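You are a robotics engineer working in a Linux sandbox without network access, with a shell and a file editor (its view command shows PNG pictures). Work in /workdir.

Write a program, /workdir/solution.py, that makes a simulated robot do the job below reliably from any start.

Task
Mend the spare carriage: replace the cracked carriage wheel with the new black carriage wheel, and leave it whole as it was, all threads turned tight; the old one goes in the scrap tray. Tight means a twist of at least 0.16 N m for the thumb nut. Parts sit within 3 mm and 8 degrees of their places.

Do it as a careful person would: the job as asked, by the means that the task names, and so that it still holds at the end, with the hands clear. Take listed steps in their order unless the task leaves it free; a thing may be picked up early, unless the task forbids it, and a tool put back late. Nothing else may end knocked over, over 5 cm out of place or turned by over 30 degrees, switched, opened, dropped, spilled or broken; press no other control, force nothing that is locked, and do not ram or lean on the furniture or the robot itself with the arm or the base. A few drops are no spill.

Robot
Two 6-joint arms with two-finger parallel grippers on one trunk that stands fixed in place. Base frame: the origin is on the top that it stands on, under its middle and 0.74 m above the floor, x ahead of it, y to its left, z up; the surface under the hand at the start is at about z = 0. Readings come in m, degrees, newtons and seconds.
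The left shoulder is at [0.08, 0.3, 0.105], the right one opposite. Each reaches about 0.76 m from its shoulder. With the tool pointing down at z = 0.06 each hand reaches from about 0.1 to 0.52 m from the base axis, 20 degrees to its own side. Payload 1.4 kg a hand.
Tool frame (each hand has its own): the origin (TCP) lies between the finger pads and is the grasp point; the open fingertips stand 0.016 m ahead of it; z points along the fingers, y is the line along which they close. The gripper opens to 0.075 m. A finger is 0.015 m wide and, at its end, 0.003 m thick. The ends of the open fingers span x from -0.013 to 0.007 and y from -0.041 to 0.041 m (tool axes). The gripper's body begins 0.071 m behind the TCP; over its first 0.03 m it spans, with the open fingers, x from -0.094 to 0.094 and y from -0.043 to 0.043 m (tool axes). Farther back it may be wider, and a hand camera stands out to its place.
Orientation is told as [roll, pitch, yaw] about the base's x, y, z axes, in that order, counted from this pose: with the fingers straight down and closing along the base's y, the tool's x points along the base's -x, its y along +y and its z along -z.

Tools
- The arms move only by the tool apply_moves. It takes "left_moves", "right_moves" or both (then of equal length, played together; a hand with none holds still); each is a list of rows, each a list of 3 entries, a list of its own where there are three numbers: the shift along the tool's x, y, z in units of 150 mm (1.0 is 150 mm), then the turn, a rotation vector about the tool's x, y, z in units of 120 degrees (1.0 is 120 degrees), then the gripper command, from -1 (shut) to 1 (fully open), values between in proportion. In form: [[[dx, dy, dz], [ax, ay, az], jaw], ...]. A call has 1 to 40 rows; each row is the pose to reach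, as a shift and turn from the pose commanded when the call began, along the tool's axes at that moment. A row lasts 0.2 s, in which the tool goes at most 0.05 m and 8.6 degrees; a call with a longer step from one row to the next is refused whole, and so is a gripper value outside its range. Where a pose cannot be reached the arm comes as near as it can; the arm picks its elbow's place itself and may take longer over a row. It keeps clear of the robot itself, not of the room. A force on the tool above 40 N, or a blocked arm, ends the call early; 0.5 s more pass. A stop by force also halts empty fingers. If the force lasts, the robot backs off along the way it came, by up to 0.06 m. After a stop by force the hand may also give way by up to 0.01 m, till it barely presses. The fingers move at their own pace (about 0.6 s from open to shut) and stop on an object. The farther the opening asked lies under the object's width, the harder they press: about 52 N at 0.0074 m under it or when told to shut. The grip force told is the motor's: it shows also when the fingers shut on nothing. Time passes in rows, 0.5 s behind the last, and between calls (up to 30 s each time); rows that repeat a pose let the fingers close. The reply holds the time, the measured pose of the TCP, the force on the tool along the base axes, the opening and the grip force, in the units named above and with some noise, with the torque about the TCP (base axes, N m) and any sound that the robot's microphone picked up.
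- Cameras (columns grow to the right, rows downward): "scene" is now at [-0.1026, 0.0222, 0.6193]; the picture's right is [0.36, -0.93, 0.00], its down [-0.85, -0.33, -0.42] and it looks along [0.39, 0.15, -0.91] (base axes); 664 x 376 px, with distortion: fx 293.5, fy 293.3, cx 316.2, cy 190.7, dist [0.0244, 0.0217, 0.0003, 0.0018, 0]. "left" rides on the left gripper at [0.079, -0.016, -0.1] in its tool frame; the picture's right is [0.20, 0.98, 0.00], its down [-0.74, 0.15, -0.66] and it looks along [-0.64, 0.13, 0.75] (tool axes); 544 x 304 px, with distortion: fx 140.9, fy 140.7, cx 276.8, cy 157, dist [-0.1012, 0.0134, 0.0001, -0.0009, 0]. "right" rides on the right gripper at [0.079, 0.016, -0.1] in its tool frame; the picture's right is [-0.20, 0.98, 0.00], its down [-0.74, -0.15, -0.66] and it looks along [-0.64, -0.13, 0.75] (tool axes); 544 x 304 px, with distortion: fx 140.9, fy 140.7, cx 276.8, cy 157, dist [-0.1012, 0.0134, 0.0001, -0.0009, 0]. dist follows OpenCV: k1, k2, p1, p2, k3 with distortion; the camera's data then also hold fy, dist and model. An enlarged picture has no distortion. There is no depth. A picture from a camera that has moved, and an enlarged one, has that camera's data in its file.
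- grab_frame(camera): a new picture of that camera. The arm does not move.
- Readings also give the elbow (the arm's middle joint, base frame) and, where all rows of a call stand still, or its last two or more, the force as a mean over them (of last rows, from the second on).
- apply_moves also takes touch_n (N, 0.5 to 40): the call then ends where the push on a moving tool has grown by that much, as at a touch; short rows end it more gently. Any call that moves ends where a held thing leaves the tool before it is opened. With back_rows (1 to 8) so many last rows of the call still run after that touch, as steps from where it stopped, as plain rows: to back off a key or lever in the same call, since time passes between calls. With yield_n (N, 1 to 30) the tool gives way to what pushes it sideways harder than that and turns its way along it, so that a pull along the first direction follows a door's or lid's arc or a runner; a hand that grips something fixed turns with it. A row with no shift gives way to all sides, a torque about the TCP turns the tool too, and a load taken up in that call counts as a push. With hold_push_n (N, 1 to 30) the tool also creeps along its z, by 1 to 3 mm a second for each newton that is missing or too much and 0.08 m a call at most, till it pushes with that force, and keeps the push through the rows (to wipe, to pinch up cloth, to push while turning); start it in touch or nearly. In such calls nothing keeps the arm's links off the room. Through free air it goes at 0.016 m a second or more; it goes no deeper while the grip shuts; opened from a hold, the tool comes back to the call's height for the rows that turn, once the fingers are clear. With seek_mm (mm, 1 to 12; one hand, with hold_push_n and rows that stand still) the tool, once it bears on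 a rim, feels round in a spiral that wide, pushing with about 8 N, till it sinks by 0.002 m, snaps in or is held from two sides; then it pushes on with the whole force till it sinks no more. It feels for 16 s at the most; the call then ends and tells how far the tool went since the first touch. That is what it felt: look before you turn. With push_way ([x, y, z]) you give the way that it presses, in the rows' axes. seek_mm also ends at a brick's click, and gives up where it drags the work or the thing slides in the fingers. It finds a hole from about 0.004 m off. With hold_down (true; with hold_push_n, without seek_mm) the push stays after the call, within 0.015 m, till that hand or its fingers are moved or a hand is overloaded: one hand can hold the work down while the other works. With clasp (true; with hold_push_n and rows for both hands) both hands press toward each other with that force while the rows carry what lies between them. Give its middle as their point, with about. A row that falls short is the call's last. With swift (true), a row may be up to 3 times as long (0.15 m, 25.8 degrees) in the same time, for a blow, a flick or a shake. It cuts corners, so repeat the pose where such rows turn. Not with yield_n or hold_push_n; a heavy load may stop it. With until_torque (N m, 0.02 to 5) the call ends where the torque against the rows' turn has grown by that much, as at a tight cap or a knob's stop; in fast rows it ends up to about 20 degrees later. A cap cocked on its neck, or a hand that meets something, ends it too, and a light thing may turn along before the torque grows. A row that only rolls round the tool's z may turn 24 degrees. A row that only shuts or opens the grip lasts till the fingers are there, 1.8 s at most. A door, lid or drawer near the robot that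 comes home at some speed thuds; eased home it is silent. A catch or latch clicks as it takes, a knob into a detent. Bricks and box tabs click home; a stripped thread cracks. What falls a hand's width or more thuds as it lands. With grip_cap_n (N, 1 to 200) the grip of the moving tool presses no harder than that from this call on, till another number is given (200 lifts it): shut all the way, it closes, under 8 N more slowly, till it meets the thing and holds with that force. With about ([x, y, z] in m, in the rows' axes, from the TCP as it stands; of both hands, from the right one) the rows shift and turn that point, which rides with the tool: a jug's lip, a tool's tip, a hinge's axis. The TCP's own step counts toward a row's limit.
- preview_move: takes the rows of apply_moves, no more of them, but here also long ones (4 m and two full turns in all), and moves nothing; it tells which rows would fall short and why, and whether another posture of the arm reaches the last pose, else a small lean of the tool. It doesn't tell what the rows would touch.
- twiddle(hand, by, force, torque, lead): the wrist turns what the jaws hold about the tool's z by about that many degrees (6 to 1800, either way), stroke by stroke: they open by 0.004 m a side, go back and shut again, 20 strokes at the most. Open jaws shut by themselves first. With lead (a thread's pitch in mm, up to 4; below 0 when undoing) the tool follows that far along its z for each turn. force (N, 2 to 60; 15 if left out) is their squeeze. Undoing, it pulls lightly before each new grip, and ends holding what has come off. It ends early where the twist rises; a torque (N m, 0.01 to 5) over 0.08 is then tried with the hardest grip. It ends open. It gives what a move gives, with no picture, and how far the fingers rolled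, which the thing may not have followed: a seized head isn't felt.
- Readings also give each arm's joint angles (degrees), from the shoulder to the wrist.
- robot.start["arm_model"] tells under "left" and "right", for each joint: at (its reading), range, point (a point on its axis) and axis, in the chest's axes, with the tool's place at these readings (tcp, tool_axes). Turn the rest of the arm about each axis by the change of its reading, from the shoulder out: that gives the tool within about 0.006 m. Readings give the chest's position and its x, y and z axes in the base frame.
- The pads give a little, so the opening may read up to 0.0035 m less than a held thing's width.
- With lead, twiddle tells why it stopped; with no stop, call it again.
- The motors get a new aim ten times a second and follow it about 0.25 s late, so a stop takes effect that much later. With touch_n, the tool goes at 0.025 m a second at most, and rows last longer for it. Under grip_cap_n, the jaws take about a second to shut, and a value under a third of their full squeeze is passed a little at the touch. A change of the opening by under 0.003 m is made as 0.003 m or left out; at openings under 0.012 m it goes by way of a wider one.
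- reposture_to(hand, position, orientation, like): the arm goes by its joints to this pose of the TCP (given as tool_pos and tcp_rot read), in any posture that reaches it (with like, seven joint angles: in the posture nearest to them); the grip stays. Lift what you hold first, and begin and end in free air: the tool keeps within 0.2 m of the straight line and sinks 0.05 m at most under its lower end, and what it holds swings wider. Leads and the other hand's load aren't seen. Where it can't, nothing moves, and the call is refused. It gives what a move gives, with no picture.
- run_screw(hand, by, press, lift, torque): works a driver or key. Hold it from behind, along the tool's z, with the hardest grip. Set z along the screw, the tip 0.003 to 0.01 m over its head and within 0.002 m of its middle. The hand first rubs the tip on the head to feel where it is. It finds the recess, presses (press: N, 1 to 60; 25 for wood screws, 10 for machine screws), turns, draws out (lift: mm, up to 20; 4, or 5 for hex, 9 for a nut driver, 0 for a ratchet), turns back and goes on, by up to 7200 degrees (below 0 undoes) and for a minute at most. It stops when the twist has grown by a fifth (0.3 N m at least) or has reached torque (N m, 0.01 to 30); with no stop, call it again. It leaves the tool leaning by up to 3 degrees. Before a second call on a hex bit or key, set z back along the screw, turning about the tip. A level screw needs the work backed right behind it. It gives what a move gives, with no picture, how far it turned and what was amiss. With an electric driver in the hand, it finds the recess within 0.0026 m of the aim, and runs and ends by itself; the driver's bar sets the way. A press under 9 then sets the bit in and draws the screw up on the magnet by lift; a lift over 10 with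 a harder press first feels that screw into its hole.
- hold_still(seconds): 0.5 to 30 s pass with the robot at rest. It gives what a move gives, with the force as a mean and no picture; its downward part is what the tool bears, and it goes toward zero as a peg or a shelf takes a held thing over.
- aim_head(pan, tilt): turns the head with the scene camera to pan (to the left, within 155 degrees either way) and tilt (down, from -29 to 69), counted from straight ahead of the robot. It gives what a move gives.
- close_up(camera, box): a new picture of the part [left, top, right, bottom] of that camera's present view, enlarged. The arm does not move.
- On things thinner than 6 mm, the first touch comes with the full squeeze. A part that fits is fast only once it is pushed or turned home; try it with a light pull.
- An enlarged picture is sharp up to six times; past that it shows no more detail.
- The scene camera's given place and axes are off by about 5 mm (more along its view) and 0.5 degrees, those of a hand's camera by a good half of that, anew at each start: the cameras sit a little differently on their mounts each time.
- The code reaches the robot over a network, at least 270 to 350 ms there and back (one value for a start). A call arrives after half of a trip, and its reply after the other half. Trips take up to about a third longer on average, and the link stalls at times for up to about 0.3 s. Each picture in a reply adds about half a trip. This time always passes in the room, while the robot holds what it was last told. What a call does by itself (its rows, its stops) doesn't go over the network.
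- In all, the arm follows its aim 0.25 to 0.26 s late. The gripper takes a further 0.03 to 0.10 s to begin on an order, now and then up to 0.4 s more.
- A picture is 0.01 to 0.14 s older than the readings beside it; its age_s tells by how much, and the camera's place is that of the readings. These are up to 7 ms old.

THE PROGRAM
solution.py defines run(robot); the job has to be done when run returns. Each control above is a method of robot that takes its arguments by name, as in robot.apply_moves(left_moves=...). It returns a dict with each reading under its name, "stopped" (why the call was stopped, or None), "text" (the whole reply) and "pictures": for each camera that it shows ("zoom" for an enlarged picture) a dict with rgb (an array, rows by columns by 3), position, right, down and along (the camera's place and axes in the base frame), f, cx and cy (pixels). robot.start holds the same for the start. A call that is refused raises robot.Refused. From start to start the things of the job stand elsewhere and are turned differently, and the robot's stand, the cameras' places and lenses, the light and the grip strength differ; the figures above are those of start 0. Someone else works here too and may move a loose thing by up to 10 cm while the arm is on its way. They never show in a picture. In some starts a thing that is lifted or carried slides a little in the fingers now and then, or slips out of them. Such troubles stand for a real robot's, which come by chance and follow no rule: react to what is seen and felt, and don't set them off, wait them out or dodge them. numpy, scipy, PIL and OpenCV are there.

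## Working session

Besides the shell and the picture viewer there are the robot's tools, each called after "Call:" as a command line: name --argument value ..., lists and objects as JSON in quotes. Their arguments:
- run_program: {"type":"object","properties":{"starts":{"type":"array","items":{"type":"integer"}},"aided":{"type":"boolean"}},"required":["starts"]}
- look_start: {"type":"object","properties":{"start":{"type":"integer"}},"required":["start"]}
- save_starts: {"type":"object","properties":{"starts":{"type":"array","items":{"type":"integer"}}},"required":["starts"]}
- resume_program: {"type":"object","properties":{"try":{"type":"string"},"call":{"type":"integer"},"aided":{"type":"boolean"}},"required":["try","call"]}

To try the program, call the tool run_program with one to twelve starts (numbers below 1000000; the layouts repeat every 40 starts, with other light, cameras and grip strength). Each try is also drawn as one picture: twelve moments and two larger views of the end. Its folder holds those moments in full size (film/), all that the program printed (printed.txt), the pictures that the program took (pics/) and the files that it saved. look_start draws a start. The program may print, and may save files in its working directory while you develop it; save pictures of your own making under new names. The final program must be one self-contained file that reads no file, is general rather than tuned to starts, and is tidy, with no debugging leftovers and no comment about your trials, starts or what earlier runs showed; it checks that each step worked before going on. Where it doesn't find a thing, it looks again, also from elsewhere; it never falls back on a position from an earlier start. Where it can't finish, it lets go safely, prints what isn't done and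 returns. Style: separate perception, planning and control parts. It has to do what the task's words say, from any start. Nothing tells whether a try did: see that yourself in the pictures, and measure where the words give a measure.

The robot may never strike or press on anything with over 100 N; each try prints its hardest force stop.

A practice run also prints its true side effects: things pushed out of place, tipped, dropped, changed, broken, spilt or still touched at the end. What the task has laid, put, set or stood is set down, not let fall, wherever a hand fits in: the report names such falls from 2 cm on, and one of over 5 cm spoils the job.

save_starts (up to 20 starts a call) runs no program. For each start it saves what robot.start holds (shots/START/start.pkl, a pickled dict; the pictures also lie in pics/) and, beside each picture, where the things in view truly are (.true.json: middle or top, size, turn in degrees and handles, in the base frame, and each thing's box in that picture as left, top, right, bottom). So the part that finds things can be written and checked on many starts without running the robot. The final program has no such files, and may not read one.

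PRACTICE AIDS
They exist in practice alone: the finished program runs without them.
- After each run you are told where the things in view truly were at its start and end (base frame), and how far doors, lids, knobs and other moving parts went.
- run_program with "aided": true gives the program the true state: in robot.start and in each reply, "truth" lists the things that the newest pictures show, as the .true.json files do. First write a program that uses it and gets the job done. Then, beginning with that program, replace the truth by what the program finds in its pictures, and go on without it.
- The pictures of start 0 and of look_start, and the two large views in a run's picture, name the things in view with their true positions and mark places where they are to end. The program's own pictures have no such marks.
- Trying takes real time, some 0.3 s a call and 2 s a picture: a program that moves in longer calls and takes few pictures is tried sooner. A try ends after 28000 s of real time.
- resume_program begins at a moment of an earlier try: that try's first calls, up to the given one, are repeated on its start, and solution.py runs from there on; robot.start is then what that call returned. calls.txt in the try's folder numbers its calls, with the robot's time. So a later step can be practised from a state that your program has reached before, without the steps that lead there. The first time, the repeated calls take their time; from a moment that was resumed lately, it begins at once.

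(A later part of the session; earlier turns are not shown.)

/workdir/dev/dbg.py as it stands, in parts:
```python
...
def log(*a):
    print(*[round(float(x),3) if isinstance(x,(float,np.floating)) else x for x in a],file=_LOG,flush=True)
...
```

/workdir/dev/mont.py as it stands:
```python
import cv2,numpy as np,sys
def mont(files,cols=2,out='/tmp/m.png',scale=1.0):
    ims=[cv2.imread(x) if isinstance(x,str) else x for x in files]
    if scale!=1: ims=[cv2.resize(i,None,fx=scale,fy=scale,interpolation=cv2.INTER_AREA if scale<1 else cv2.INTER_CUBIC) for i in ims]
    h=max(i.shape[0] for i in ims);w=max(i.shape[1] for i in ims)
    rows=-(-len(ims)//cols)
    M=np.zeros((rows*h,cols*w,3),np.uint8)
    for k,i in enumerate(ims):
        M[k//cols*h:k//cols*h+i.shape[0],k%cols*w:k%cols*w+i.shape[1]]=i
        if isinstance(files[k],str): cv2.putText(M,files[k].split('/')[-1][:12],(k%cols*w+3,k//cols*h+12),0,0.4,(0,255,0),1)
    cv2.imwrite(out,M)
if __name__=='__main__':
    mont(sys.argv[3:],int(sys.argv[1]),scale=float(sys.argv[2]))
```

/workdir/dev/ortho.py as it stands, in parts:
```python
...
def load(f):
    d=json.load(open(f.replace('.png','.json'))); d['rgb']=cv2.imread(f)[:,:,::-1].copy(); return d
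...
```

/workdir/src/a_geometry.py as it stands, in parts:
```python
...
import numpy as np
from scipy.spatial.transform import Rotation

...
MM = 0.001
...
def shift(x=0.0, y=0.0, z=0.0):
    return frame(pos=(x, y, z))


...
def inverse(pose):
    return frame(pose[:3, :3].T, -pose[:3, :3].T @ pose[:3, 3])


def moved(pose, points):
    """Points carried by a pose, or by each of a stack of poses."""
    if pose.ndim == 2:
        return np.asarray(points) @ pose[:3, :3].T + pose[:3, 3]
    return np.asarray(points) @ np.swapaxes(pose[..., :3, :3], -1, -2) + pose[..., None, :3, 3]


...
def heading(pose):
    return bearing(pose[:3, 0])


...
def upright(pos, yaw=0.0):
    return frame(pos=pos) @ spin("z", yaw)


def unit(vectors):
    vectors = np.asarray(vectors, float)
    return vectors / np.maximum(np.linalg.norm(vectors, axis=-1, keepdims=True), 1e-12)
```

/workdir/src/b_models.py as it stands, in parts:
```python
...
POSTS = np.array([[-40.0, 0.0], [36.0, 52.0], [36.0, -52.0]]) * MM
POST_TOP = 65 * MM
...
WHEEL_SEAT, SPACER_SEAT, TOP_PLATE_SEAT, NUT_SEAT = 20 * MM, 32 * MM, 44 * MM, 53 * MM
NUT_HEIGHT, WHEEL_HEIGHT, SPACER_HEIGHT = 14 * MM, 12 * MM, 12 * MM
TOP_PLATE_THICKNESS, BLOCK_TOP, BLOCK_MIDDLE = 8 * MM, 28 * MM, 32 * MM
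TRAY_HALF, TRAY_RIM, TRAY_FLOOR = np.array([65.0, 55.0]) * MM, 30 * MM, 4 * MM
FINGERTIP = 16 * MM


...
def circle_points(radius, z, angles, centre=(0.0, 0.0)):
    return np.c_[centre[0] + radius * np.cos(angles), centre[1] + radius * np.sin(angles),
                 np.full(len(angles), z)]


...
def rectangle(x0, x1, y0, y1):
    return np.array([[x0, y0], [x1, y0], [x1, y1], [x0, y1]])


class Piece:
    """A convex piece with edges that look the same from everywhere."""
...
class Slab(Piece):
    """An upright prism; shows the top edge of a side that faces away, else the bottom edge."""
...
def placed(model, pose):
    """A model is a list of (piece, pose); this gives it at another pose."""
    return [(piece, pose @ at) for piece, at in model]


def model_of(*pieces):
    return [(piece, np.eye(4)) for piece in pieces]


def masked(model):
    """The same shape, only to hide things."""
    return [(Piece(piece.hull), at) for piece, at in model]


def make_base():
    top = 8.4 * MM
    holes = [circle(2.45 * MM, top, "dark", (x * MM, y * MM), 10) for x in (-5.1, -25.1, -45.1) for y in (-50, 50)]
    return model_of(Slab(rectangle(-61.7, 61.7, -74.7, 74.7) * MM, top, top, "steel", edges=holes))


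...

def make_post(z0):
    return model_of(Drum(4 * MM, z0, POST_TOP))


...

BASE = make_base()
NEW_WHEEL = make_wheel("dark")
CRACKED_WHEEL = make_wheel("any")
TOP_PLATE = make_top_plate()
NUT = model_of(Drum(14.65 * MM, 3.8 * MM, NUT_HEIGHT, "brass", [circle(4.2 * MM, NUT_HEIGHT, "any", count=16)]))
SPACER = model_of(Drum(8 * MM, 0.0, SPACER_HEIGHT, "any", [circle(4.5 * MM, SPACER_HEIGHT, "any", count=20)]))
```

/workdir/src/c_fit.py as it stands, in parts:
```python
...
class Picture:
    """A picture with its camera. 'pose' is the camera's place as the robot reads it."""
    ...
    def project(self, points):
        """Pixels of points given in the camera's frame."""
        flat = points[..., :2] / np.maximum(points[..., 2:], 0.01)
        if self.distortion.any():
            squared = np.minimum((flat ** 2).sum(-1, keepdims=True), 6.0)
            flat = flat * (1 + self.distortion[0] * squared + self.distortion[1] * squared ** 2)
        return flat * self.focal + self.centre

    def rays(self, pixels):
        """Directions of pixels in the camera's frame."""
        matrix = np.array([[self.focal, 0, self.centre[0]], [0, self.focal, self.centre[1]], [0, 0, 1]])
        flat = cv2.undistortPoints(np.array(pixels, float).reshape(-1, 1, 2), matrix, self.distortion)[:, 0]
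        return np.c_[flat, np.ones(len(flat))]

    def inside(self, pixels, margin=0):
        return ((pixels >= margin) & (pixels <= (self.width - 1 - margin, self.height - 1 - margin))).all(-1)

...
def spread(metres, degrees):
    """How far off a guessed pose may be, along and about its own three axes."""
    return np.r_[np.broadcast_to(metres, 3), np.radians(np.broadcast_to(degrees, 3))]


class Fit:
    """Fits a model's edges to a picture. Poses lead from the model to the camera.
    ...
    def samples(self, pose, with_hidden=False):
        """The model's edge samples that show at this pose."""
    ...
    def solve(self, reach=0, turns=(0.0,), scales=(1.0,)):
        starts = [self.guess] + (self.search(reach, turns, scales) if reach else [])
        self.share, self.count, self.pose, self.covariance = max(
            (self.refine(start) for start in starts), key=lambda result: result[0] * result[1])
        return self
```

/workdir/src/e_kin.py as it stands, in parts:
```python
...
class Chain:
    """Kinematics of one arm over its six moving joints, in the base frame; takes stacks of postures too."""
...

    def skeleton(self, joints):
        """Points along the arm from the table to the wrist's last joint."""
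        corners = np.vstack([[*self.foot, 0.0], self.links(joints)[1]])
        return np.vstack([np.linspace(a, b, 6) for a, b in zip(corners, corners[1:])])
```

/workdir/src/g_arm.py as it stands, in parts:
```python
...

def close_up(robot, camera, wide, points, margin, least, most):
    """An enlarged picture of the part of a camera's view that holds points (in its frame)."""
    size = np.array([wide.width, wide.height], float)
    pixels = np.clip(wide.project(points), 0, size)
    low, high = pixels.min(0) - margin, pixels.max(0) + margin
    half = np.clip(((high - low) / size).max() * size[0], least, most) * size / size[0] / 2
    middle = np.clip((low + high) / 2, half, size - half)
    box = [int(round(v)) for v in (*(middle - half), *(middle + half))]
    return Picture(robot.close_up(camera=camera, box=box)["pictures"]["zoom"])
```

```bash
cd /workdir; cat runs/011_start2/log.txt | cut -c1-200; ls runs/011_start2/pics; python3 - <<'EOF'
import pickle,sys,cv2,numpy as np
sys.path.insert(0,'dev')
from mont import mont
ims=[]
for s in (2,4,6,7,10):
    d=pickle.load(open(f'runs/011_start{s}/data.pkl','rb'))
    ims+=[np.ascontiguousarray(d['views'][k]['pictures']['scene']['rgb'][:,:,::-1]) for k in (1,0,2)]
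mont(ims,3,scale=0.75)
EOF
```

```text
None 5.0 [-55.41  -7.13 110.28  76.35  90.59  -0.51]
None 10.0 [-55.05  -6.39 109.67  76.52  91.    -0.35]
.0, 109.7, 76.5, 91.0, -0.4]
right_elbow: [0.0549, -0.2921, 0.3669]
chest position: [-0.0, -0.0001, 0.1051]
chest axes: [[1.0, 0.0, 0.0], [0.0, 1.0, 0.0], [0.0, 0.0, 1.0]]
head pan, tilt: [-0.2, 58.0] []
.0, 109.7, 76.5, 91.0, -0.4]
right_elbow: [0.0549, -0.2921, 0.3669]
chest position: [-0.0, -0.0001, 0.1051]
chest axes: [[1.0, 0.0, 0.0], [0.0, 1.0, 0.0], [0.0, 0.0, 1.0]]
head pan, tilt: [35.0, 58.0] []
0, 109.8, 76.5, 91.0, -0.4]
right_elbow: [0.0549, -0.2921, 0.3669]
chest position: [-0.0, -0.0001, 0.1051]
chest axes: [[1.0, 0.0, 0.0], [0.0, 1.0, 0.0], [0.0, 0.0, 1.0]]
head pan, tilt: [-35.0, 57.9] []
000_left.json
000_left.png
000_right.json
000_right.png
000_scene.json
000_scene.png
008_scene.json
008_scene.png
010_scene.json
010_scene.png
012_scene.json
012_scene.png
014_scene.json
014_scene.png
015_zoom.json
015_zoom.png
016_zoom.json
016_zoom.png
017_zoom.json
017_zoom.png
```

View /tmp/m.png

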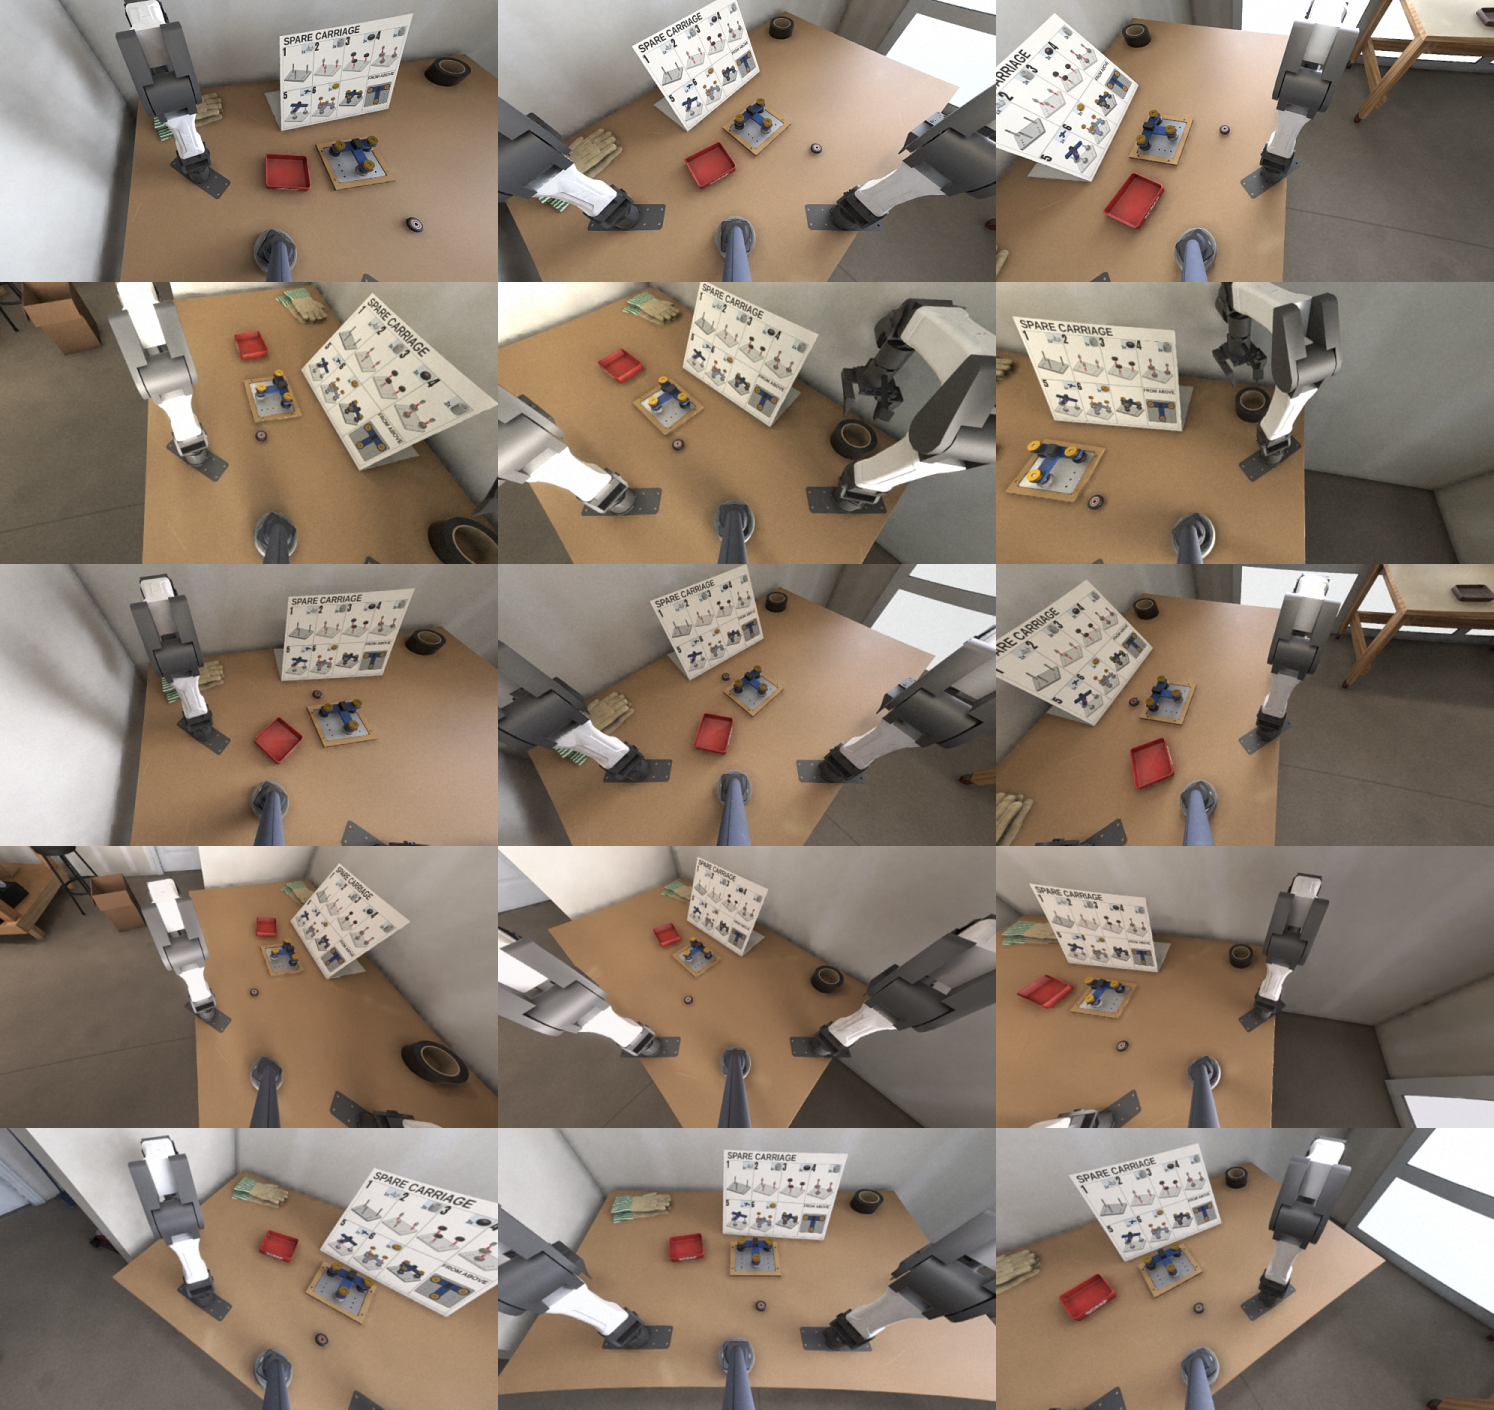

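```bash
cd /workdir && for s in 4 7 8 14; do head -2 runs/011_start$s/log.txt | cut -c1-300; done; head -12 runs/011_start4/calls.txt | cut -c1-300; python3 - <<'EOF'
import pickle,glob,numpy as np
np.set_printoptions(precision=3,suppress=True,linewidth=200)
for s in range(40):
    st=pickle.load(open(f'shots/{s}/start.pkl','rb'))
    l,r=np.array(st['left_tool_pos']),np.array(st['right_tool_pos'])
    if abs(l[0]-.397)>.01 or abs(r[0]-.397)>.01 or abs(l[1]-.297)>.015 or abs(r[1]+.297)>.015: print(s,l,r,st['right_joint angles'],st['right_ft_force'])
EOF
```

```text
None 5.2 [-55.16  -7.29 110.61  76.28  90.7    0.04]
stopped in row 12 (right hand): the arm was blocked; the commanded pose is now the measured one 9.6 [-11.9   -6.15 109.02  77.92  90.51  -0.7 ]
None 5.0 [-55.11  -7.37 110.17  76.39  91.1   -0.21]
None 10.2 [-55.24  -6.8  109.85  76.34  90.7   -0.45]
None 5.0 [-55.01  -6.18 109.69  76.29  90.8   -0.31]
None 10.1 [-55.18  -6.21 109.74  77.37  90.5   -0.28]
None 5.1 [-54.81  -6.17 109.86  76.09  91.1   -0.91]
None 10.3 [-55.03  -6.07 109.83  76.33  90.71  -1.03]
1 1.0 s reposture_to
2 5.2 s apply_moves
3 6.3 s reposture_to
4 9.6 s apply_moves
5 11.3 s aim_head
6 11.7 s grab_frame
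7 13.7 s aim_head
8 14.1 s grab_frame
9 16.5 s aim_head
10 16.9 s grab_frame
11 18.9 s aim_head
12 19.3 s grab_frame
2 [0.306 0.295 0.134] [ 0.398 -0.294  0.122] [0.6, 26.0, 0.0, 73.5, 81.7, 89.5, 0.7] [-0.4, -0.8, 0.0]
4 [0.398 0.295 0.137] [ 0.311 -0.295  0.182] [0.6, -20.8, 0.0, 110.5, 60.9, 89.6, 0.8] [0.7, 0.1, -0.2]
5 [0.397 0.295 0.117] [ 0.306 -0.295  0.125] [0.6, 4.6, 0.0, 99.9, 76.2, 89.5, 0.9] [-0.4, 0.7, 0.5]
8 [0.397 0.294 0.117] [ 0.305 -0.295  0.125] [0.6, 4.7, 0.0, 99.9, 76.4, 89.2, 0.8] [-0.2, 0.2, -0.2]
9 [0.398 0.295 0.117] [ 0.307 -0.295  0.126] [0.6, 4.5, 0.0, 99.9, 76.2, 89.3, 0.9] [-0.2, 0.4, -0.4]
12 [0.397 0.294 0.116] [ 0.387 -0.218  0.124] [12.4, 25.3, 0.0, 74.1, 81.6, 89.4, 11.5] [-0.6, -0.3, 0.0]
13 [0.398 0.295 0.117] [ 0.387 -0.218  0.124] [12.3, 25.1, 0.0, 74.2, 81.5, 89.4, 11.5] [-0.5, -0.4, 0.0]
14 [0.398 0.295 0.114] [ 0.389 -0.22   0.124] [11.9, 25.2, 0.0, 74.0, 81.4, 89.5, 11.6] [0.2, 0.3, -1.3]
16 [0.397 0.294 0.117] [ 0.306 -0.295  0.124] [0.6, 4.7, 0.0, 99.9, 76.2, 89.5, 0.8] [-0.1, 0.4, -0.2]
17 [0.398 0.294 0.117] [ 0.387 -0.218  0.123] [12.3, 25.2, 0.0, 74.2, 81.5, 89.3, 11.6] [0.4, 0.2, -0.7]
20 [0.398 0.294 0.116] [ 0.388 -0.217  0.123] [12.3, 25.3, 0.0, 74.0, 81.4, 89.3, 11.6] [0.6, 0.3, -0.5]
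23 [0.397 0.294 0.12 ] [ 0.387 -0.219  0.126] [12.1, 25.0, 0.0, 74.0, 81.8, 89.4, 11.6] [-0.5, -0.3, 0.2]
24 [0.398 0.294 0.116] [ 0.388 -0.218  0.123] [12.3, 25.3, 0.0, 74.1, 81.5, 89.4, 11.4] [0.6, -1.2, -0.2]
26 [0.397 0.294 0.116] [ 0.387 -0.217  0.124] [12.4, 25.3, 0.0, 74.1, 81.5, 89.3, 11.6] [0.2, 0.9, 0.6]
27 [0.398 0.294 0.114] [ 0.387 -0.217  0.124] [12.4, 25.1, 0.0, 74.1, 81.5, 89.5, 11.6] [-0.7, -0.6, -0.9]
28 [0.398 0.294 0.124] [ 0.387 -0.218  0.124] [12.1, 25.2, 0.0, 74.0, 81.7, 89.3, 11.6] [0.0, 0.1, -0.8]
30 [0.398 0.294 0.124] [ 0.305 -0.295  0.125] [0.5, 4.6, 0.0, 100.0, 76.3, 89.4, 0.8] [-0.4, 0.3, -0.6]
31 [0.398 0.295 0.11 ] [ 0.389 -0.22   0.126] [12.0, 26.0, 0.0, 72.5, 82.7, 89.4, 11.5] [1.2, 0.1, 1.2]
32 [0.398 0.294 0.116] [ 0.388 -0.218  0.124] [12.3, 25.3, 0.0, 74.0, 81.5, 89.5, 11.4] [-0.1, 0.3, -0.7]
34 [0.398 0.294 0.117] [ 0.306 -0.295  0.125] [0.6, 4.6, 0.0, 100.0, 76.2, 89.4, 0.8] [-0.1, 0.2, 0.8]
37 [0.397 0.294 0.118] [ 0.306 -0.295  0.125] [0.6, 4.6, 0.0, 100.0, 76.3, 89.4, 0.8] [0.0, 0.9, 0.7]
38 [0.398 0.294 0.114] [ 0.388 -0.22   0.122] [11.9, 25.5, 0.0, 74.2, 81.4, 89.4, 11.5] [-0.1, -0.1, -0.3]
39 [0.395 0.294 0.118] [ 0.387 -0.218  0.124] [12.2, 25.3, 0.0, 74.0, 81.6, 89.4, 11.5] [0.1, 0.0, -0.3]
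```

View /workdir/runs/011_start4/film.png

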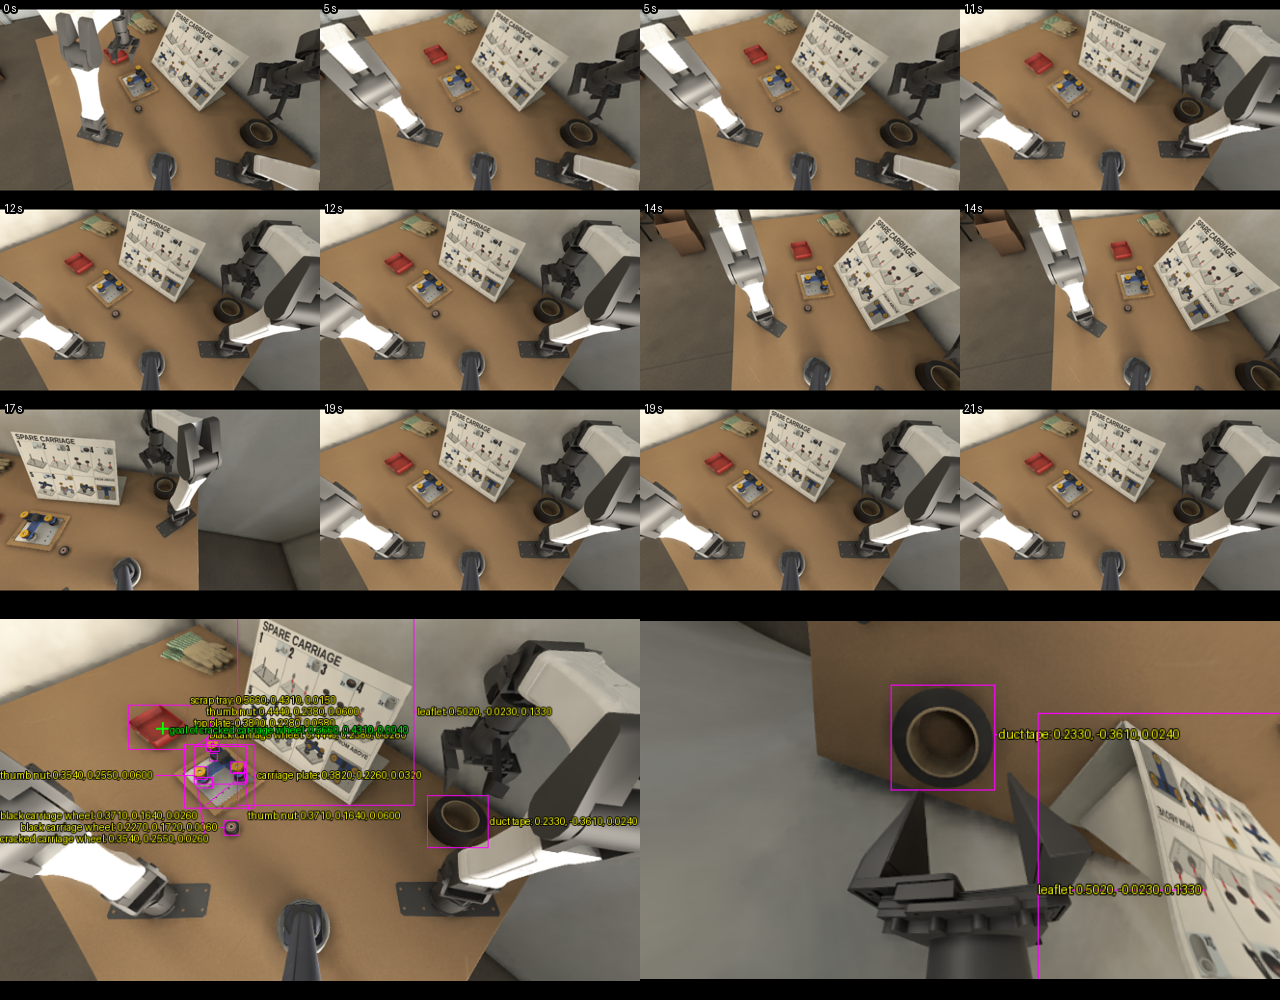

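```bash
cd /workdir
python3 - <<'EOF'
import pickle,sys,cv2,numpy as np
sys.path.insert(0,'dev')
from mont import mont
ims=[]
for s in (2,4,7,10):
    d=pickle.load(open(f'runs/011_start{s}/data.pkl','rb'))
    ims+=[np.ascontiguousarray(z['rgb'][:,:,::-1]) for z,t in d['zooms'].values()]; print([z['rgb'].shape for z,t in d['zooms'].values()],[z['f'] for z,t in d['zooms'].values()])
mont(ims,3,scale=0.75)
EOF
```

```text
[(377, 664, 3), (377, 664, 3), (377, 664, 3)] [1302.7, 1395.4, 1706.8]
[(377, 664, 3), (377, 664, 3), (377, 664, 3)] [1322.3, 1811.2, 1808.0]
[(377, 664, 3), (377, 664, 3), (377, 664, 3)] [1348.8, 1367.7, 1365.9]
[(377, 664, 3), (377, 664, 3), (377, 664, 3)] [1250.4, 1548.7, 1550.7]
```

View /tmp/m.png

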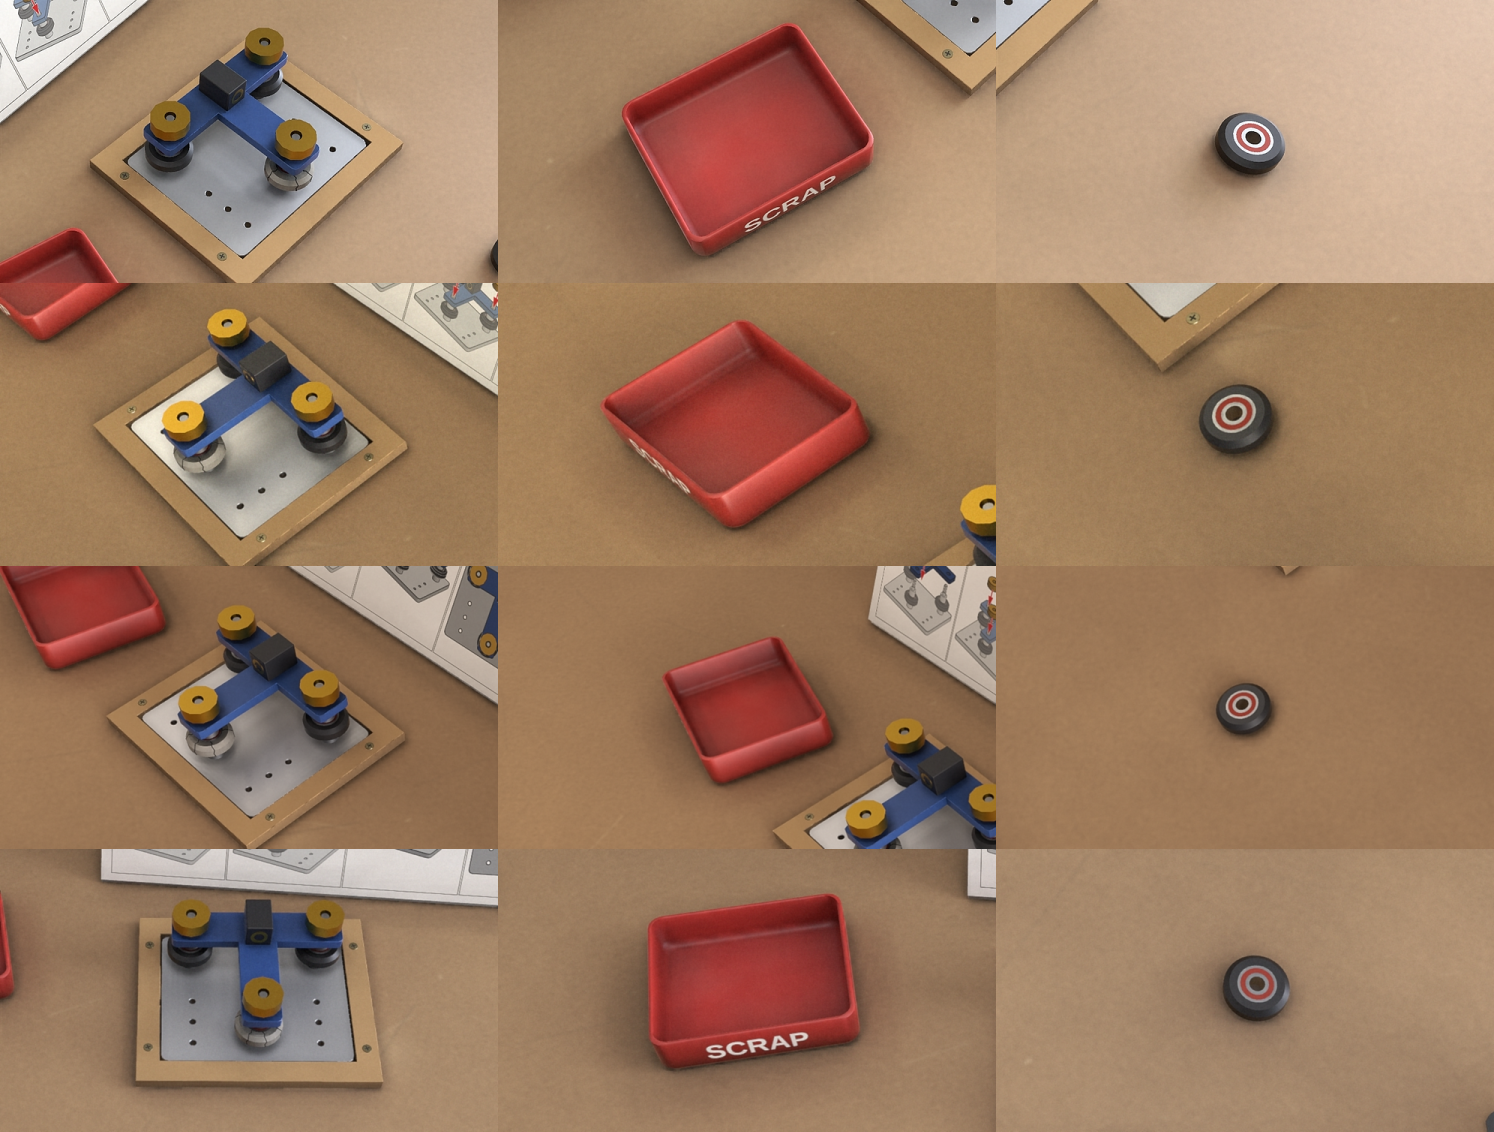

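```bash
cd /workdir && python3 - <<'EOF'
import json,glob,collections
sz=collections.Counter()
for f in glob.glob('shots/*/pics/000_*.true.json'):
    for t in json.load(open(f))['things']:
        if 'centre' in t: sz[(t['name'],tuple(t['size']))]+=1
for k,v in sorted(sz.items()): print(k,v)
EOF
cat dev/calib.py
```

```text
('black carriage wheel', (0.037, 0.037, 0.012)) 360
('carriage plate', (0.15, 0.124, 0.064)) 108
('cracked carriage wheel', (0.037, 0.037, 0.012)) 120
('duct tape', (0.115, 0.115, 0.048)) 90
('leaflet', (0.42, 0.193, 0.265)) 69
('scrap tray', (0.13, 0.11, 0.03)) 108
('thumb nut', (0.03, 0.03, 0.014)) 360
('top plate', (0.134, 0.106, 0.028)) 120
('wheel spacer', (0.016, 0.016, 0.012)) 417
('work gloves', (0.27, 0.161, 0.026)) 30
from lib import *
def allrows(model,eye):
    out=[]
    for piece,at in model:
        e=piece.edges(moved(inverse(at),eye)); out.append(np.c_[moved(at,e[:,:3]),e[:,3:6]@at[:3,:3].T,e[:,6]])
    return np.vstack(out)
def bundle(build,theta,views,iters=5,fixed=(),doubt=spread(0.02,8),sig=2.0):
    """views: list of [picture,pose,cover]"""
    names=[k for k in theta if k not in fixed]; theta=dict(theta); th0=dict(theta)
    for it in range(iters):
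        M=build(theta); Ms=[build({**theta,k:theta[k]+0.01}) for k in names]
        H=np.eye(len(names))/sig**2; g=np.array([(th0[k]-theta[k])/sig**2 for k in names]); sh=[]
        for v in views:
            pic,pose,cover=v
            f=Fit(pic,M,pose,doubt,cover); f.share,f.count,f.pose,_=f.refine(pose,(4,3,2)); v[1]=pose=f.pose; sh.append(f.share)
            eye=inverse(pose)[:3,3]; A=allrows(M,eye); rows=f.samples(pose)
            if len(rows)<10: continue
            idx=[int(np.argmin(np.abs(A-r).sum(1))) for r in rows]
            px,n=f.in_picture(rows,pose); reach=8 if it<2 else 3
            off,m=f.nearest_edges(rows,px,n,reach)
            w=np.where(m>.25,m,0)/(1+(off/(0.5*reach))**2)**2
            J=np.zeros((len(rows),len(names)))
            for j,Mj in enumerate(Ms):
                B=allrows(Mj,eye)
                if len(B)==len(A): J[:,j]=((pic.project(moved(pose,B[idx,:3]))-px)*n).sum(1)/0.01
            J[np.abs(J)>30]=0
            P=np.stack([((pic.project(moved(pose@from_twist(np.eye(6)[k]*1e-5),rows[:,:3]))-px)*n).sum(1)/1e-5 for k in range(6)],1)
            Hp=np.linalg.inv(P.T@(w[:,None]*P)+np.diag(doubt**-2.)); X=J.T@(w[:,None]*P)
            H+=J.T@(w[:,None]*J)-X@Hp@X.T; g+=J.T@(w*off)-X@Hp@(P.T@(w*off))
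        d=np.linalg.solve(H,g)
        for k,x in zip(names,d): theta[k]+=x
        print(it,np.mean(sh).round(3))
    sd=np.sqrt(np.diag(np.linalg.inv(H)))
    print(', '.join(f'{k}={theta[k]:.2f}({s:.2f})' for k,s in zip(names,sd)))
    return theta
if __name__=='__main__':
    def build(t):
        t={k:v*MM for k,v in t.items()}
        holes=[circle(t['hr'],t['pz'],'dark',(t['hx']-i*t['hd'],y*t['hy']),10) for i in range(3) for y in (-1,1)]
        m=model_of(Slab(rectangle(t['px0'],t['px1'],-t['py'],t['py']),t['pz'],t['pz'],'steel',edges=holes,spacing=4.13*MM))
        W=model_of(Drum(t['wr'],t['wz0'],t['wz1'],'dark'))
        for i,p in enumerate(POSTS):
            m+=placed(masked(W) if i==0 else W,shift(*p,0))+placed(masked(SPACER),shift(*p,SPACER_SEAT))
        S=lambda *rows:[(np.array(r[:2]),np.array(r[2:])) for r in rows]
        sy,x0,x1,x2,by=t['sy'],t['sx'],t['bx0'],t['bx1'],t['by']
        m+=model_of(Slab(rectangle(x0,x1,-sy,sy),t['tz0'],t['tz1'],'blue',sides=S((-.051,-sy,.017,-sy),(.017,sy,-.051,sy),(x0,.011,x0,-.011)),spacing=.003),
          Slab(rectangle(x1,x2,-by,by),t['tz0'],t['tz1'],'blue',sides=S((x1,-.021,x1,-.063),(.025,-by,.047,-by),(x2,-.063,x2,.063),(.047,by,.025,by),(x1,.063,x1,.021)),spacing=.003),
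          Slab(rectangle(t['kx0'],t['kx1'],-t['ky'],t['ky']),t['tz1'],t['kz'],'any',spacing=.0031))
        for p in POSTS: m+=placed(model_of(Drum(t['nr'],t['nz0'],t['nz1'],'brass',[circle(t['nh'],t['nz1'],'dark',count=16)])),shift(*p,0))
        return m
    th=dict(hr=2.4,pz=8,hx=-6,hd=20,hy=50,px0=-62,px1=62,py=75,wr=18.5,wz0=23,wz1=29,sy=15,sx=-55,bx0=21,bx1=51,by=67,tz0=44,tz1=52,kx0=20,kx1=46,ky=10,kz=72,nr=14.8,nz0=55,nz1=67,nh=4.3)
    views=[]
    for s,side,r,c,pose,C in pickle.load(open('/tmp/res.pkl','rb')):
        pic=Picture(c); views.append([pic,pose,placed(make_hand(r[side+'_opening']),inverse(pic.pose)@read_pose(r,side))])
    del views[8]
    th=bundle(build,th,views,6,fixed=('pz',))
    ims=[]
    for i in (0,40,45,57):
        f=Fit(views[i][0],build(th),views[i][1],spread(.02,8),views[i][2]).solve(); ims.append(draw(f,scale=1.5))
    mont(ims,2)
```

```bash
cd /workdir && python3 - <<'EOF'
p='/workdir/src/b_models.py'; s=open(p).read()
s=s.replace('''def make_post(z0):''','''def make_tray():
    (x, y), corner = TRAY_HALF, 10 * MM
    sides = [((corner - x, -y), (x - corner, -y)), ((x, corner - y), (x, y - corner)),
             ((x - corner, y), (corner - x, y)), ((-x, y - corner), (-x, corner - y))]
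    return model_of(Slab(rectangle(-x, x, -y, y), 1 * MM, TRAY_RIM, "red", sides=sides))


def make_post(z0):''')
s+='''

class Kind:
    """A sort of thing: its model, the tint that sets it off from the table, and the headings to try.

    A part that gets handled also has a grip: the point between the pads, how high
    over the part's foot the fingertips stay, the width there and the opening round it.
    """

    def __init__(self, name, model, tint, turns=(0.0,), point=None, tip=None, width=None, opening=None):
        self.name, self.model, self.tint, self.turns = name, model, tint, turns
        self.point, self.tip, self.width, self.opening = point, tip, width, opening
        self.hull = np.vstack([moved(at, piece.hull) for piece, at in model])
        self.radius, self.height = np.linalg.norm(self.hull[:, :2], axis=1).max(), self.hull[:, 2].max()
        self.round = len(turns) == 1


def make_carriage(stacks, top_plate):
    """The carriage with these (model, height) on each post, and with or without its top plate."""
    layers = [(TOP_PLATE_SEAT, placed(TOP_PLATE, shift(z=TOP_PLATE_SEAT)))] if top_plate else []
    for post, stack in zip(POSTS, stacks):
        stack = [(masked(SPACER), WHEEL_SEAT - SPACER_HEIGHT)] + list(stack)
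        layers += [(z, placed(model, shift(*post, z))) for model, z in stack]
        top = max([z + max(piece.hull[:, 2].max() for piece, _ in model) for model, z in stack] + [NUT_SEAT * top_plate])
        if top < POST_TOP:
            layers.append((top, placed(make_post(top), shift(*post))))
    return BASE + [entry for _, model in sorted(layers, key=lambda layer: layer[0]) for entry in model]


GREY, BLUE, RED, BRASS = ((-1, 0, 1), 0.3), ((-1, 0, 1), 0.95), ((1, -1, 0), 0.35), ((0, 1, -1), 0.3)
ALL_ROUND = tuple(range(0, 360, 10))
WHOLE_STACK = [(masked(NEW_WHEEL), WHEEL_SEAT), (masked(SPACER), SPACER_SEAT), (NUT, NUT_SEAT)]

CARRIAGE_KIND = Kind("carriage", make_carriage([WHOLE_STACK] * 3, True), BLUE, ALL_ROUND)
TRAY_KIND = Kind("scrap tray", make_tray(), RED, ALL_ROUND[:18])
NUT_KIND = Kind("thumb nut", NUT, BRASS, point=(0, 0, 9 * MM), tip=3 * MM, width=30 * MM, opening=46 * MM)
SPACER_KIND = Kind("spacer", SPACER, GREY, point=(0, 0, 7 * MM), tip=2.5 * MM, width=16 * MM, opening=34 * MM)
NEW_WHEEL_KIND, CRACKED_WHEEL_KIND = (
    Kind(name, model, GREY, point=(0, 0, 6 * MM), tip=1.5 * MM, width=37 * MM, opening=55 * MM)
    for name, model in (("new wheel", NEW_WHEEL), ("cracked wheel", CRACKED_WHEEL)))
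TOP_PLATE_KIND = Kind("top plate", TOP_PLATE, BLUE, ALL_ROUND, point=(BLOCK_MIDDLE, 0, 18 * MM), tip=11 * MM,
                      width=20 * MM, opening=38 * MM)
'''
open(p,'w').write(s)
EOF
cat > src/d_scene.py <<'EOF'


# ======================================================================
# Perception: the scene
# ======================================================================

def close_up(robot, camera, wide, points, margin=10, least=90, most=380):
    """An enlarged picture of the part of a camera's view that holds points (in its frame)."""
    size = np.array([wide.width, wide.height], float)
    pixels = np.clip(wide.project(points), 0, size)
    low, high = pixels.min(0) - margin, pixels.max(0) + margin
    half = np.clip(((high - low) / size).max() * size[0], least, most) * size / size[0] / 2
    middle = np.clip((low + high) / 2, half, size - half)
    box = [int(round(v)) for v in (*(middle - half), *(middle + half))]
    return Picture(robot.close_up(camera=camera, box=box)["pictures"]["zoom"])


def on_level(eye, ray, z):
    """Where a ray from the eye meets a height."""
    return eye + ray * (z - eye[2]) / min(ray[2], -1e-6)


class Overview:
    """A wide picture of the scene camera; 'body' is a model of the robot's arms."""

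    BEFORE_THE_TRUNK = np.array([(x, y, 0.0) for x in np.arange(0.09, 0.26, 0.01) for y in np.arange(-0.18, 0.181, 0.01)])

    def __init__(self, shot, body):
        self.picture = picture = Picture(shot)
        self.to_camera = inverse(picture.pose)
        self.body = placed(body, self.to_camera)
        self.hidden = picture.outline(self.body) > 0
        logs = picture.logs(cv2.GaussianBlur(picture.rgb, (0, 0), 0.8))
        steep = np.hypot(*np.gradient(logs, axis=(0, 1))).max(-1)
        seeds, shown = self.pixels(self.BEFORE_THE_TRUNK)
        seeds = tuple(index[shown] for index in seeds)
        table = np.median(logs[seeds], 0)
        self.tint = logs - table
        warmth = (self.tint @ (1, 0, -1)) / max(table[0] - table[2], 0.2)
        plain = (np.abs(warmth) < 0.5) & (np.abs(self.tint @ (1, -2, 1)) < 0.13) & ~self.hidden
        plain &= steep < max(0.03, 4.0 * np.median(steep[seeds]))
        self.plain = cv2.morphologyEx(plain.astype(np.uint8), cv2.MORPH_OPEN, np.ones((5, 5), np.uint8)) > 0
        labels = cv2.connectedComponents(self.plain.astype(np.uint8), connectivity=4)[1]
        self.table = self.plain & np.isin(labels, np.flatnonzero(np.bincount(labels[seeds]) > 15))

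    def pixels(self, points):
        """Row and column of points, and whether the picture shows them."""
        points = moved(self.to_camera, points)
        pixels = self.picture.project(points)
        u, v = np.clip(pixels, 0, (self.picture.width - 1, self.picture.height - 1)).round().astype(int).T
        return (v, u), self.picture.inside(pixels) & (points[:, 2] > 0.05) & ~self.hidden[v, u]

    def outline(self, model, margin=0):
        mask = self.picture.outline(placed(model, self.to_camera))
        return cv2.dilate(mask, np.ones((2 * margin + 1,) * 2, np.uint8)) > 0

    def spots(self, kind, known):
        """Places on the table where a thing of this kind may stand, the likeliest first."""
        weights, least = kind.tint
        mask = (self.tint @ weights > least) & ~self.hidden & ~self.outline(known, 2)
        mask = cv2.morphologyEx(mask.astype(np.uint8), cv2.MORPH_CLOSE, np.ones((3, 3), np.uint8))
        count, labels, stats, middles = cv2.connectedComponentsWithStats(mask)
        tinted = [entry for entry in kind.model if entry[0] in dict(TOP_PLATE)] or kind.model
        middle = np.vstack([moved(at, piece.hull) for piece, at in tinted]).mean(0)
        found = []
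        for label in np.flatnonzero(stats[:, cv2.CC_STAT_AREA] >= 6)[1:]:
            ray = self.picture.pose[:3, :3] @ self.picture.rays(middles[label])[0]
            spot = on_level(self.picture.pose[:3, 3], ray, middle[2]) * (1, 1, 0)
            if np.linalg.norm(spot) > 1.0:
                continue
            size = stats[label, cv2.CC_STAT_AREA] / max(1, self.outline(placed(tinted, upright(spot))).sum())
            if 0.15 < size < 2.5:
                ring = circle_points(kind.radius + 0.04, 0.0, np.linspace(0, 2 * np.pi, 24), spot)
                pixels, shown = self.pixels(ring)
                found.append((abs(np.log(size)) - 2.0 * (self.plain[pixels] | ~shown).mean(), spot))
        return [spot for doubt, spot in sorted(found, key=lambda item: item[0]) if doubt < 0.6]

    def examine(self, robot, kind, spot, known):
        """Enlarge a spot and fit the kind's model there; gives the fit and the pose on the table."""
        guess = self.to_camera @ upright(spot)
        around = circle_points(kind.radius * 1.25, kind.height / 2, np.linspace(0, 2 * np.pi, 12))
        picture = close_up(robot, "scene", self.picture, moved(guess, around), least=self.picture.width / 6)
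        reach = int(np.clip(0.35 * kind.radius * picture.focal / guess[2, 3], 14, 60))
        doubt = spread((0.03, 0.03, 0.006), (0.7, 0.7, 0.01 if kind.round else 8.0))
        fit = Fit(picture, kind.model, guess, doubt, self.body + placed(known, self.to_camera)).solve(reach, kind.turns)
        pose, eye = picture.pose @ fit.pose, picture.pose[:3, 3]
        return fit, upright(on_level(eye, pose[:3, 3] - eye, 0.0), heading(pose))

    def find(self, robot, kind, known, near=None):
        """The pose of a thing of this kind that is not among the known things, or None."""
        spots = self.spots(kind, known)[:5]
        if near is not None:
            spots.sort(key=lambda spot: np.linalg.norm(spot - near) > 0.16)
        for spot in spots:
            fit, pose = self.examine(robot, kind, spot, known)
            if fit.share > 0.65 and fit.count >= 0.45 * len(fit.samples(fit.pose, with_hidden=True)):
                return pose
        return None


class Room:
    """What the overviews show of the room: where the table is free, and what stands on it.

    Where the table does not show, something is taken to stand, as tall as it may be.
    """

    CELL, CORNER, CELLS = 0.01, np.array([-0.15, -0.85, 0.0]), (111, 171, 41)

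    def __init__(self, overviews, known):
        points = self.CORNER + self.CELL * np.indices(self.CELLS).reshape(3, -1).T
        clear, taken, free = (np.zeros(self.CELLS, bool) for _ in range(3))
        for view in overviews:
            pixels, shown = view.pixels(points)
            explained = view.outline(known, 5)
            plain = cv2.dilate(view.plain.astype(np.uint8), np.ones((5, 5), np.uint8)) > 0
            clear |= (shown & (plain | explained)[pixels]).reshape(self.CELLS)
            free |= (shown & view.table[pixels]).reshape(self.CELLS)
            taken |= shown.reshape(self.CELLS)
        solid = taken[..., :1] & ~np.logical_or.accumulate(clear, 2)
        self.distances = self.CELL * (ndimage.distance_transform_edt(~solid) - ndimage.distance_transform_edt(solid))
        self.elbow_room = self.CELL * ndimage.distance_transform_edt(free[..., 0])

    def clearance(self, points):
        """How far points are from whatever stands in the room; below zero within it."""
        cells = np.moveaxis((points - self.CORNER) / self.CELL, -1, 0)
        return ndimage.map_coordinates(self.distances, cells, order=1, mode="nearest")

    def free_spots(self, radius):
        """Places on the table with that much bare table all round."""
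        cells = np.argwhere(self.elbow_room > radius)
        return self.CORNER + self.CELL * np.c_[cells, np.zeros(len(cells))]
EOF
python3 - <<'EOF'
p='/workdir/src/a_geometry.py'; s=open(p).read()
s=s.replace("from scipy.spatial.transform","from scipy import ndimage\nfrom scipy.spatial.transform")
open(p,'w').write(s)
p='/workdir/src/g_arm.py'; s=open(p).read()
i=s.index('\n\ndef close_up(robot'); s=s[:i]
open(p,'w').write(s)
p='/workdir/src/e_kin.py'; s=open(p).read()
i=s.index('    def skeleton')
s=s[:i]+'''    def bones(self, joints):
        """The ends of the arm's links, from the table to the back of the hand."""
        links, points = self.links(joints)
        back = (links[..., -1, :, :] @ self.tool @ shift(*BACK_OF_HAND))[..., None, :3, 3]
        return np.concatenate([points, back], -2)

    def body(self, joints):
        """A rough model of the whole arm."""
        ball = ARM_RADIUS * unit([p for p in itertools.product((-1, 0, 1), repeat=3) if any(p)])
        bones = self.bones(joints)
        links = model_of(*(Piece(np.vstack([a + ball, b + ball])) for a, b in zip(bones, bones[1:])))
        return links + placed(model_of(*HAND_BODY), self.pose(joints))
'''
open(p,'w').write(s)
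p='/workdir/src/b_models.py'; s=open(p).read()
s=s.replace('''FINGERTIP = 16 * MM
''','''FINGERTIP, BACK_OF_HAND, ARM_RADIUS = 16 * MM, (-0.044, 0.0, -0.11), 0.058
''')
s=s.replace('''BASE = make_base()
''','''def make_box(x0, x1, y, z0, z1):
    return Slab(rectangle(x0, x1, -y, y), z0, z1)


HAND_BODY = [make_box(-0.094, 0.012, 0.05, -0.13, -0.071), make_box(0.012, 0.094, 0.03, -0.115, -0.071),
             make_box(-0.07, 0.012, 0.06, -0.071, -0.03), make_box(-0.04, 0.01, 0.048, -0.03, FINGERTIP)]
BASE = make_base()
''')
open(p,'w').write(s)
EOF
cat > dev/t3.py <<'EOF'
from lib import *
ims=[]
class FakeRobot:
    def __init__(s,d): s.d=d
for s in map(int,sys.argv[1:]):
    d=pickle.load(open(f'../runs/011_start{s}/data.pkl','rb')); st=d['start']
    def body(r):
        b=[]
        for side in ('left','right'):
            ch=Chain(st,side); b+=ch.body(np.array(r[side+'_joint angles'])[ch.moving])
        return b
    t=time.time(); views=[Overview(r['pictures']['scene'],body(r)) for r in [st]+d['views']]; print('t',time.time()-t)
    known=[]
    for kind,name in ((CARRIAGE_KIND,'carriage plate'),(TRAY_KIND,'scrap tray'),(NEW_WHEEL_KIND,'black carriage wheel')):
        z,tr=d['zooms'][name]
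        sp=views[1].spots(kind,known); print(s,kind.name,'true',tr['centre'],tr['yaw'],'spots',np.array(sp)[:4,:2].ravel() if sp else None)
        class R:
            def close_up(s,**k): return {'pictures':{'zoom':z}}
        t=time.time(); fit,pose=views[1].examine(R(),kind,sp[0],known); print('    ',round(fit.share,2),fit.count,(pose[:2,3]-tr['centre'][:2])*1e3,heading(pose),round(time.time()-t,2))
        known+=placed(kind.model,pose)
        if kind is CARRIAGE_KIND: known+=placed(model_of(Slab(rectangle(-.081,.081,-.094,.094),0,.012)),pose)
    t=time.time(); room=Room(views,known); print('room',time.time()-t)
    for v in (views[0],views[1]):
        im=v.picture.rgb[:,:,::-1].copy(); im[v.table]*=(0.6,1.2,0.6); im[v.plain&~v.table]*=(1.5,1,0.5); im[v.hidden]*=(1,.5,1); ims.append(im.clip(0,255).astype(np.uint8))
    h=(room.distances<0).sum(2)[::-1,::-1]; im=np.dstack([h*6+50*(h>0),np.minimum(room.elbow_room[::-1,::-1]*2000,200),h*0]).clip(0,255).astype(np.uint8); ims.append(cv2.resize(im,None,fx=3.3,fy=3.3,interpolation=0))
mont(ims,3,scale=.75)
EOF
cd dev && python3 t3.py 2 4 6 7 10
```

```text
Traceback (most recent call last):
  File "/workdir/dev/t3.py", line 12, in <module>
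    t=time.time(); views=[Overview(r['pictures']['scene'],body(r)) for r in [st]+d['views']]; print('t',time.time()-t)
                                                          ~~~~^^^
  File "/workdir/dev/t3.py", line 10, in body
    ch=Chain(st,side); b+=ch.body(np.array(r[side+'_joint angles'])[ch.moving])
                                           ~^^^^^^^^^^^^^^^^^^^^^^
KeyError: 'left_joint angles'
```

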